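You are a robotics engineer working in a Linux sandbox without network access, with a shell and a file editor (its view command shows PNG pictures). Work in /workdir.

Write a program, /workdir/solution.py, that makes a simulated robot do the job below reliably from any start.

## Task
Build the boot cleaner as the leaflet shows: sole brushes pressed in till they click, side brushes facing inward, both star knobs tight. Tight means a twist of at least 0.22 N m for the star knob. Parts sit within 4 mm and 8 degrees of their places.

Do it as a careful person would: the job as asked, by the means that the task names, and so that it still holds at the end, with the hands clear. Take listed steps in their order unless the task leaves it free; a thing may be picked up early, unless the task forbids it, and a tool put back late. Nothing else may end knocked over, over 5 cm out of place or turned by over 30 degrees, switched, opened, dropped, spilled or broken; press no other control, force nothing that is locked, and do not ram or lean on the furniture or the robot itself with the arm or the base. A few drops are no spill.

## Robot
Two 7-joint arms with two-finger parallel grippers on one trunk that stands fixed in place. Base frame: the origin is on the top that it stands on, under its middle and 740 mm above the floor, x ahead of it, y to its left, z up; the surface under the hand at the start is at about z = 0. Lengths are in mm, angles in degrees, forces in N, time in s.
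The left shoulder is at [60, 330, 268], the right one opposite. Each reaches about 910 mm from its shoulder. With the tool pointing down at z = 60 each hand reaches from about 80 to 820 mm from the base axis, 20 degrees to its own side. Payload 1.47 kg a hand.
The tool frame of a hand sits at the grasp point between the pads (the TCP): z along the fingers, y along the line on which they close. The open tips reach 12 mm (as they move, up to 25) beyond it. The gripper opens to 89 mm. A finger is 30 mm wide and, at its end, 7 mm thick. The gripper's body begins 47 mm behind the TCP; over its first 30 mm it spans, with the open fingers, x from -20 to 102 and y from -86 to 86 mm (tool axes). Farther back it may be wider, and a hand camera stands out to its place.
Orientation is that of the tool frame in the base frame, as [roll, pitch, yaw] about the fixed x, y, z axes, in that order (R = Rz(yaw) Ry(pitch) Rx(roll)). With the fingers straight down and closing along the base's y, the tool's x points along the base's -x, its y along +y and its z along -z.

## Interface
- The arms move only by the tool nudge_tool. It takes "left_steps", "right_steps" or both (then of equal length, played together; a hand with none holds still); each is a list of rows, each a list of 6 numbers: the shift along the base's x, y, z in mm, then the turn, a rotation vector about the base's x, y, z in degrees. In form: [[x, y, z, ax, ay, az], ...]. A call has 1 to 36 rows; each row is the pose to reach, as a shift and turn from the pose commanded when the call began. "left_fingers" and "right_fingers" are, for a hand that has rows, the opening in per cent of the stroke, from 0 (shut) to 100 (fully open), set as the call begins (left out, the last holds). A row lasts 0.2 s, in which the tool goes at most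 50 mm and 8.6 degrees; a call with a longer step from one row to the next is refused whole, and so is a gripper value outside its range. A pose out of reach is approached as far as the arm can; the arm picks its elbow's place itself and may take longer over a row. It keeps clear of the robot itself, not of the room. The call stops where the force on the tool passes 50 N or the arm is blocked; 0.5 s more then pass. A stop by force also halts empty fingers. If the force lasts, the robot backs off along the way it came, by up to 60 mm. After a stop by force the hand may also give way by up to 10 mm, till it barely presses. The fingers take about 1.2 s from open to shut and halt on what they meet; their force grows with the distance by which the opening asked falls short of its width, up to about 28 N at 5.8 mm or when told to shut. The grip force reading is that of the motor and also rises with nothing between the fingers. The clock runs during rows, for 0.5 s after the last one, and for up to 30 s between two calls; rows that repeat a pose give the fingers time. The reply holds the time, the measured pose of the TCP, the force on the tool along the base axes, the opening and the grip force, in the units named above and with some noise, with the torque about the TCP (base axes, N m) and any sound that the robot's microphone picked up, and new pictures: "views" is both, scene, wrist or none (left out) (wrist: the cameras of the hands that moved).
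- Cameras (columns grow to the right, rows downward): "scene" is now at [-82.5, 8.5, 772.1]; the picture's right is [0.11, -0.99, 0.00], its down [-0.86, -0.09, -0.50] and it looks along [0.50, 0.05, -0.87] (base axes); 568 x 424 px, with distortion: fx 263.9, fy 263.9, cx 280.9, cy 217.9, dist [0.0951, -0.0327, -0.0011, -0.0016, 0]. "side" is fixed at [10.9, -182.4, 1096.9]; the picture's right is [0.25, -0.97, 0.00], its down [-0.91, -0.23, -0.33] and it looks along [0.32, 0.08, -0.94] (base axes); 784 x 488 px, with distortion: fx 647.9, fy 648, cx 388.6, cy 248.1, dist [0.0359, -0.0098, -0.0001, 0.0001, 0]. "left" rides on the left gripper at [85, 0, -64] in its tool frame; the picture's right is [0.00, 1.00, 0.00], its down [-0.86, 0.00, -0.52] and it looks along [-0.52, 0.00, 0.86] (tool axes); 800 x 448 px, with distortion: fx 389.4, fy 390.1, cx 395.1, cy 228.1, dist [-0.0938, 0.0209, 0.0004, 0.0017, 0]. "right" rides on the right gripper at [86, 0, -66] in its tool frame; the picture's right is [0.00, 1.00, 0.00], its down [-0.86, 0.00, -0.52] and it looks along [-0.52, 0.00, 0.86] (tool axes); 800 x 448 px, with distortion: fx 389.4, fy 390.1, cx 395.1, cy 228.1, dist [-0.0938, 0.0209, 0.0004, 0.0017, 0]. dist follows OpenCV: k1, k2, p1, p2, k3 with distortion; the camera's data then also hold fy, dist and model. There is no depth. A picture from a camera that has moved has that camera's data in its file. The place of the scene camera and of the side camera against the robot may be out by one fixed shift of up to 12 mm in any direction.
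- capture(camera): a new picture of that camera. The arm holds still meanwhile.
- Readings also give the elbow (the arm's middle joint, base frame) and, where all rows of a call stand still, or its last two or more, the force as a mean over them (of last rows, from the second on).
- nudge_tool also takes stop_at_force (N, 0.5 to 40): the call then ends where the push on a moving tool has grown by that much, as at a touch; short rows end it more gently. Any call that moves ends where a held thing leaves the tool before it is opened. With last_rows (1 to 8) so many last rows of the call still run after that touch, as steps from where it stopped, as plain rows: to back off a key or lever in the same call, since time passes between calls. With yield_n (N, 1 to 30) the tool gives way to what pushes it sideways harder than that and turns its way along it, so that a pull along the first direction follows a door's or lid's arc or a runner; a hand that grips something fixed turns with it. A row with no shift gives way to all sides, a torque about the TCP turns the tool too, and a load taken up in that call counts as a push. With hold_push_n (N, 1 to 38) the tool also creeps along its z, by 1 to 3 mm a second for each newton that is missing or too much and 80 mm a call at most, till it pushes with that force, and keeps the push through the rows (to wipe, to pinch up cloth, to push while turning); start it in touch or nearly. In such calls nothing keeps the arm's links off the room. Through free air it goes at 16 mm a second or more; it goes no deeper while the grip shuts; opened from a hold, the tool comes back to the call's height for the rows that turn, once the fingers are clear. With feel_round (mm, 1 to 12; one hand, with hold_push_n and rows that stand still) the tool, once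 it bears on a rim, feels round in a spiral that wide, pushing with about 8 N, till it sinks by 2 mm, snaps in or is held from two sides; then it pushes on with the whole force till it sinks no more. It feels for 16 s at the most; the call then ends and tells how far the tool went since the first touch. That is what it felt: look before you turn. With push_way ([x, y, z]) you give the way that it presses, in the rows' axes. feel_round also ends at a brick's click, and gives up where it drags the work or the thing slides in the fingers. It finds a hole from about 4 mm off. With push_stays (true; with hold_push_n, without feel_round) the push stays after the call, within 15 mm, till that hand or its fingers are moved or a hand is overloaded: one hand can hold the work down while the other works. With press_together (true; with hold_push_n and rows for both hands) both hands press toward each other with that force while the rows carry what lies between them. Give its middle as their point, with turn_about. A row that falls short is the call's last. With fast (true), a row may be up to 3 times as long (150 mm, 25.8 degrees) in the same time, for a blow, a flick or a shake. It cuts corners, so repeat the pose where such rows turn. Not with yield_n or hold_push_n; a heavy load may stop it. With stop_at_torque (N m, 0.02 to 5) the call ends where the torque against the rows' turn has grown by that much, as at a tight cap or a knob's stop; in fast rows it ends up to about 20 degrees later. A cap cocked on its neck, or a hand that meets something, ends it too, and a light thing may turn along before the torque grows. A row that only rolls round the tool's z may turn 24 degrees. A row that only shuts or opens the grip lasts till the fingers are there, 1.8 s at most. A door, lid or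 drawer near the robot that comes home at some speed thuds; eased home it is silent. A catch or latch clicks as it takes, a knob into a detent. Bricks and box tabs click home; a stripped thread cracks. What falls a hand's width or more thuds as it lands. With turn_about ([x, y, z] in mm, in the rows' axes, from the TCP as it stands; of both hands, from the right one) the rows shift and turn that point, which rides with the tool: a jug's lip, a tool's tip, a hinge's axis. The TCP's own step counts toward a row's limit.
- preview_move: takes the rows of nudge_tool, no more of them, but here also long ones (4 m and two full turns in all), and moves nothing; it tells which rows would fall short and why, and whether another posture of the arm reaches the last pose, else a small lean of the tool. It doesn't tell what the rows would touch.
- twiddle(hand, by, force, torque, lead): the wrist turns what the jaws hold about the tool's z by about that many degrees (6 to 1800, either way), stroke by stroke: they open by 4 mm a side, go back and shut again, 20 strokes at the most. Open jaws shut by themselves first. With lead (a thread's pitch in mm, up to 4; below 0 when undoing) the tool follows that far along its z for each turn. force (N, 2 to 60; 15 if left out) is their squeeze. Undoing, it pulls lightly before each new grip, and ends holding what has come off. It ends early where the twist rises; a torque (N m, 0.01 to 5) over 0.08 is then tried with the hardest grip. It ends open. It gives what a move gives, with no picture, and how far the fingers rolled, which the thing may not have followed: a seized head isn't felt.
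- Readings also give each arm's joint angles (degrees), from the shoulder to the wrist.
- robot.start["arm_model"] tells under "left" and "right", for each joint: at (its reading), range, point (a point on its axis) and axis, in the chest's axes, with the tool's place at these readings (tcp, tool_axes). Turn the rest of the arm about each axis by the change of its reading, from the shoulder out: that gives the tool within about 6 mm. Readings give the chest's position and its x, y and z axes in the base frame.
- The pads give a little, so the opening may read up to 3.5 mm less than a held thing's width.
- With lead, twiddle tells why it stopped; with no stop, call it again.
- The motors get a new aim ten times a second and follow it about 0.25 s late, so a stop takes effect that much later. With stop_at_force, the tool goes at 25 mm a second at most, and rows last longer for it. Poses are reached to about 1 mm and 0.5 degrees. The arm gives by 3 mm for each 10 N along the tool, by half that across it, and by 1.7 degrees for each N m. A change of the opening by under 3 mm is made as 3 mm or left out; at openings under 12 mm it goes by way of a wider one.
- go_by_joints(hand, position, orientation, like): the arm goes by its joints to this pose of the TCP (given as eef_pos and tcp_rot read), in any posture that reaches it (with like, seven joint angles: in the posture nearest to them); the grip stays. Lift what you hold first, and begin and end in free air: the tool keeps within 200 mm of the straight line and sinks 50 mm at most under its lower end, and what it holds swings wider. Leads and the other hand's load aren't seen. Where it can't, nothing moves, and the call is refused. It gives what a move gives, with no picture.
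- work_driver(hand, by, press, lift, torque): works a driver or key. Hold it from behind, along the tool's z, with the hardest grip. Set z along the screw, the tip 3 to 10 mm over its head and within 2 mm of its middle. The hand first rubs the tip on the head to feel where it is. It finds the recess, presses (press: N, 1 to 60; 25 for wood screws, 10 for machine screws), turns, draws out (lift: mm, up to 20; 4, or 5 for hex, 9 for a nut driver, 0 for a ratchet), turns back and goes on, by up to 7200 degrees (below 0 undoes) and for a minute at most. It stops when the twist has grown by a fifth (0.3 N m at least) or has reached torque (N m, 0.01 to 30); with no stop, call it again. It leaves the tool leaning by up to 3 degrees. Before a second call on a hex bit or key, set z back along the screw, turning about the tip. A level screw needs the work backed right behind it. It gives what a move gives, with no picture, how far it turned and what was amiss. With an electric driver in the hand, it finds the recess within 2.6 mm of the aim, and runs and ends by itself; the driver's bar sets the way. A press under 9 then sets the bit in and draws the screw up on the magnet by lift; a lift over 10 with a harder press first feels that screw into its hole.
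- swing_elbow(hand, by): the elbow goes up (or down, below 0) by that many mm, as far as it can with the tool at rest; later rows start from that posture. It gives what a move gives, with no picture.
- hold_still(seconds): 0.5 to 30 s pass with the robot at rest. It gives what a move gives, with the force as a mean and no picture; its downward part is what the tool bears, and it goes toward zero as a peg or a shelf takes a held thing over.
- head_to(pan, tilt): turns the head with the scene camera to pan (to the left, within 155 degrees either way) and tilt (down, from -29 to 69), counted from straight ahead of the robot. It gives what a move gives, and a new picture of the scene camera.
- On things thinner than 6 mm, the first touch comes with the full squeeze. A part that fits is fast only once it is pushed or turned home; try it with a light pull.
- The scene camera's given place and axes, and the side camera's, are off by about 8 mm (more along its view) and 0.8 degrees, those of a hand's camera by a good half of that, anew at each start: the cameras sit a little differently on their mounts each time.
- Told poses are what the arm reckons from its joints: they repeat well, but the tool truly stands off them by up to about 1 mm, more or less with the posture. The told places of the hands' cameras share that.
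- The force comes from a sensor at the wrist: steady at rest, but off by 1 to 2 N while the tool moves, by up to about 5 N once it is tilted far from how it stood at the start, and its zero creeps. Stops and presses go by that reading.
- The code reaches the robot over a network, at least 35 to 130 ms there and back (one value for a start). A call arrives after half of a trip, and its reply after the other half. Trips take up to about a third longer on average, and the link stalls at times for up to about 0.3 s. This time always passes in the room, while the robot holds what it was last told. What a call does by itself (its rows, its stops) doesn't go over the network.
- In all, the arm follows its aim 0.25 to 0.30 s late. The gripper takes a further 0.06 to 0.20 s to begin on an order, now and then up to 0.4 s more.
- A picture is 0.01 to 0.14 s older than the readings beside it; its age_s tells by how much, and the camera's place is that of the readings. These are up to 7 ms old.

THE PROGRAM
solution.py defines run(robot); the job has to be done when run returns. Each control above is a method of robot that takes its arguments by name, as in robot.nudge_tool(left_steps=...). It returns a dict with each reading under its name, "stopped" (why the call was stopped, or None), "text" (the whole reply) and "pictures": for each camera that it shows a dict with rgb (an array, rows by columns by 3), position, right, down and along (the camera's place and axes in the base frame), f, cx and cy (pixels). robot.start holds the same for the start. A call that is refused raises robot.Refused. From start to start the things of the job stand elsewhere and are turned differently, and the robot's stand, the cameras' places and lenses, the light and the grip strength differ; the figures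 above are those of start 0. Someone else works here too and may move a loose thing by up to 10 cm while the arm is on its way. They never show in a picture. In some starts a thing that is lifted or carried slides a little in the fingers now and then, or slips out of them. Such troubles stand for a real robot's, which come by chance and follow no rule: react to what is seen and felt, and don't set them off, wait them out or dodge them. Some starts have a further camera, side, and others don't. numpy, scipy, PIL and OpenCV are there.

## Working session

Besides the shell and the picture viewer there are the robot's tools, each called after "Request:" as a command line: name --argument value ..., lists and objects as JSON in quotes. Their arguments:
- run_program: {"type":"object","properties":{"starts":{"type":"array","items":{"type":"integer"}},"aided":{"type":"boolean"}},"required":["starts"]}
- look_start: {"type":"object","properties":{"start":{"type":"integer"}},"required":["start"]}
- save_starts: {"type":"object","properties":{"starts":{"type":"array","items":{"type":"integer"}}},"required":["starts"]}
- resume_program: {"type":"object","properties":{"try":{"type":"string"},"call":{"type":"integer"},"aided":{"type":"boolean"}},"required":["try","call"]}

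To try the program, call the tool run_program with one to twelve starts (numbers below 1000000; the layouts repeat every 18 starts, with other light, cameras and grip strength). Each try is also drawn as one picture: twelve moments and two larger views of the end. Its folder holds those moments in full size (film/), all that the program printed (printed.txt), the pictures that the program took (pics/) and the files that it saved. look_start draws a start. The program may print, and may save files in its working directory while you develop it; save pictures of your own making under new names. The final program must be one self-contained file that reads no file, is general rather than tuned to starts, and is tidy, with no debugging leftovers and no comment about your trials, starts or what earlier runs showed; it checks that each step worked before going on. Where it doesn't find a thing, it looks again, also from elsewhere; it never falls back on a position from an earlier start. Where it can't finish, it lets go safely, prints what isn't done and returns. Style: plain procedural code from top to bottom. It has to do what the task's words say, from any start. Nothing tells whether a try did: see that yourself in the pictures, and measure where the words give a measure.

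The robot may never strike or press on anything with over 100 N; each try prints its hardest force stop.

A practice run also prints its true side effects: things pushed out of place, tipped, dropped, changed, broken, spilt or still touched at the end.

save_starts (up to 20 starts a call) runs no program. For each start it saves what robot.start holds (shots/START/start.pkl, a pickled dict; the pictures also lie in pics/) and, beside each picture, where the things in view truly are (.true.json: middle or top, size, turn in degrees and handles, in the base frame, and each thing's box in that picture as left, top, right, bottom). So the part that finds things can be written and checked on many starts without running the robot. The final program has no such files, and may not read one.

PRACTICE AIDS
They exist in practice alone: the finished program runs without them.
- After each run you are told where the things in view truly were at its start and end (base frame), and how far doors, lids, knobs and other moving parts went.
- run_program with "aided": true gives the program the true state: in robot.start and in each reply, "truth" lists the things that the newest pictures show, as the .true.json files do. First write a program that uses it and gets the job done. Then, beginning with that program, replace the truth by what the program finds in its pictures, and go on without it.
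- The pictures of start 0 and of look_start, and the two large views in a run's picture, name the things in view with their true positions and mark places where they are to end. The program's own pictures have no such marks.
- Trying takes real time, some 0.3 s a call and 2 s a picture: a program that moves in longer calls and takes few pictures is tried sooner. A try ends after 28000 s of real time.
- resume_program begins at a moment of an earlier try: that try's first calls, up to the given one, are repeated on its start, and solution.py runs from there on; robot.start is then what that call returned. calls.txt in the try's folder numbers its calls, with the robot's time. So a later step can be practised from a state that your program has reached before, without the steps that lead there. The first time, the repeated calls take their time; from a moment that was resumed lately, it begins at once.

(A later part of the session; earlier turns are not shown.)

View /workdir/runs/050_start135/film.png

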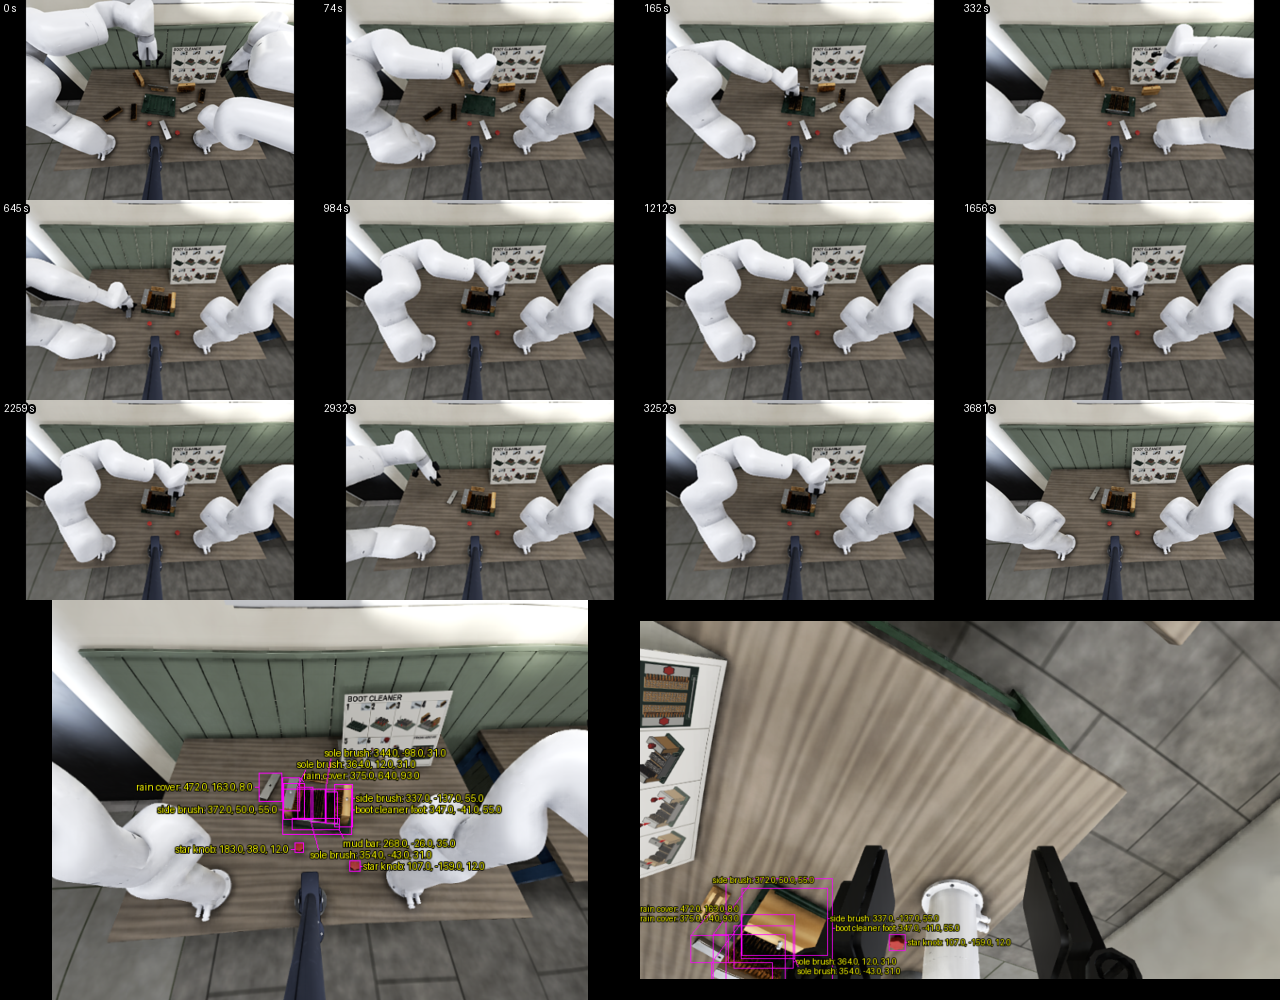

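```bash
cd /workdir && python3 - <<'EOF'
import glob, cv2, json, numpy as np
fs = sorted(glob.glob('runs/050_start135/pics/*.png'), key=lambda f: int(f.split('/')[-1].split('_')[0]))
sel = [fs[i] for i in (112, 118, 124, 200, 300, 400)]
ims = []
for f in sel:
    im = cv2.resize(cv2.imread(f), (640, 358)); cv2.putText(im, f.split('/')[-1][:-4], (3, 16), 0, 0.6, (0, 255, 255), 1); ims.append(im)
cv2.imwrite('my/s135.png', np.vstack([np.hstack(ims[i:i+2]) for i in range(0, 6, 2)]))
EOF
cmp solution.py runs/050_start135/solution.py && echo "solution.py is the file that was tried"; grep -n -E "open\(|pickle|truth|import os" solution.py
```

```text
solution.py is the file that was tried
```

View /workdir/my/s135.png

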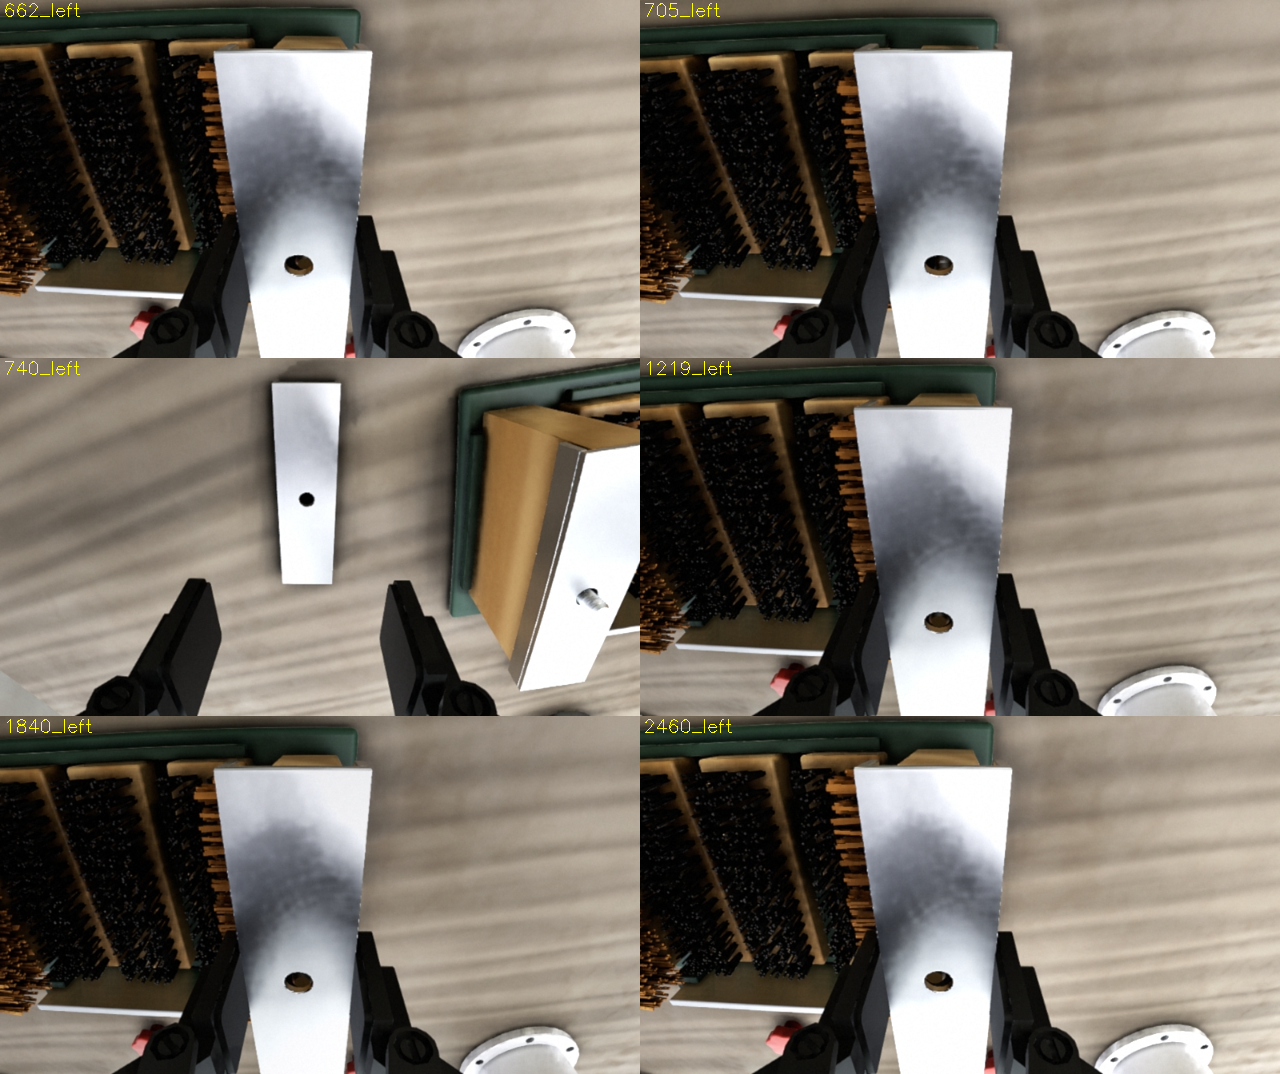

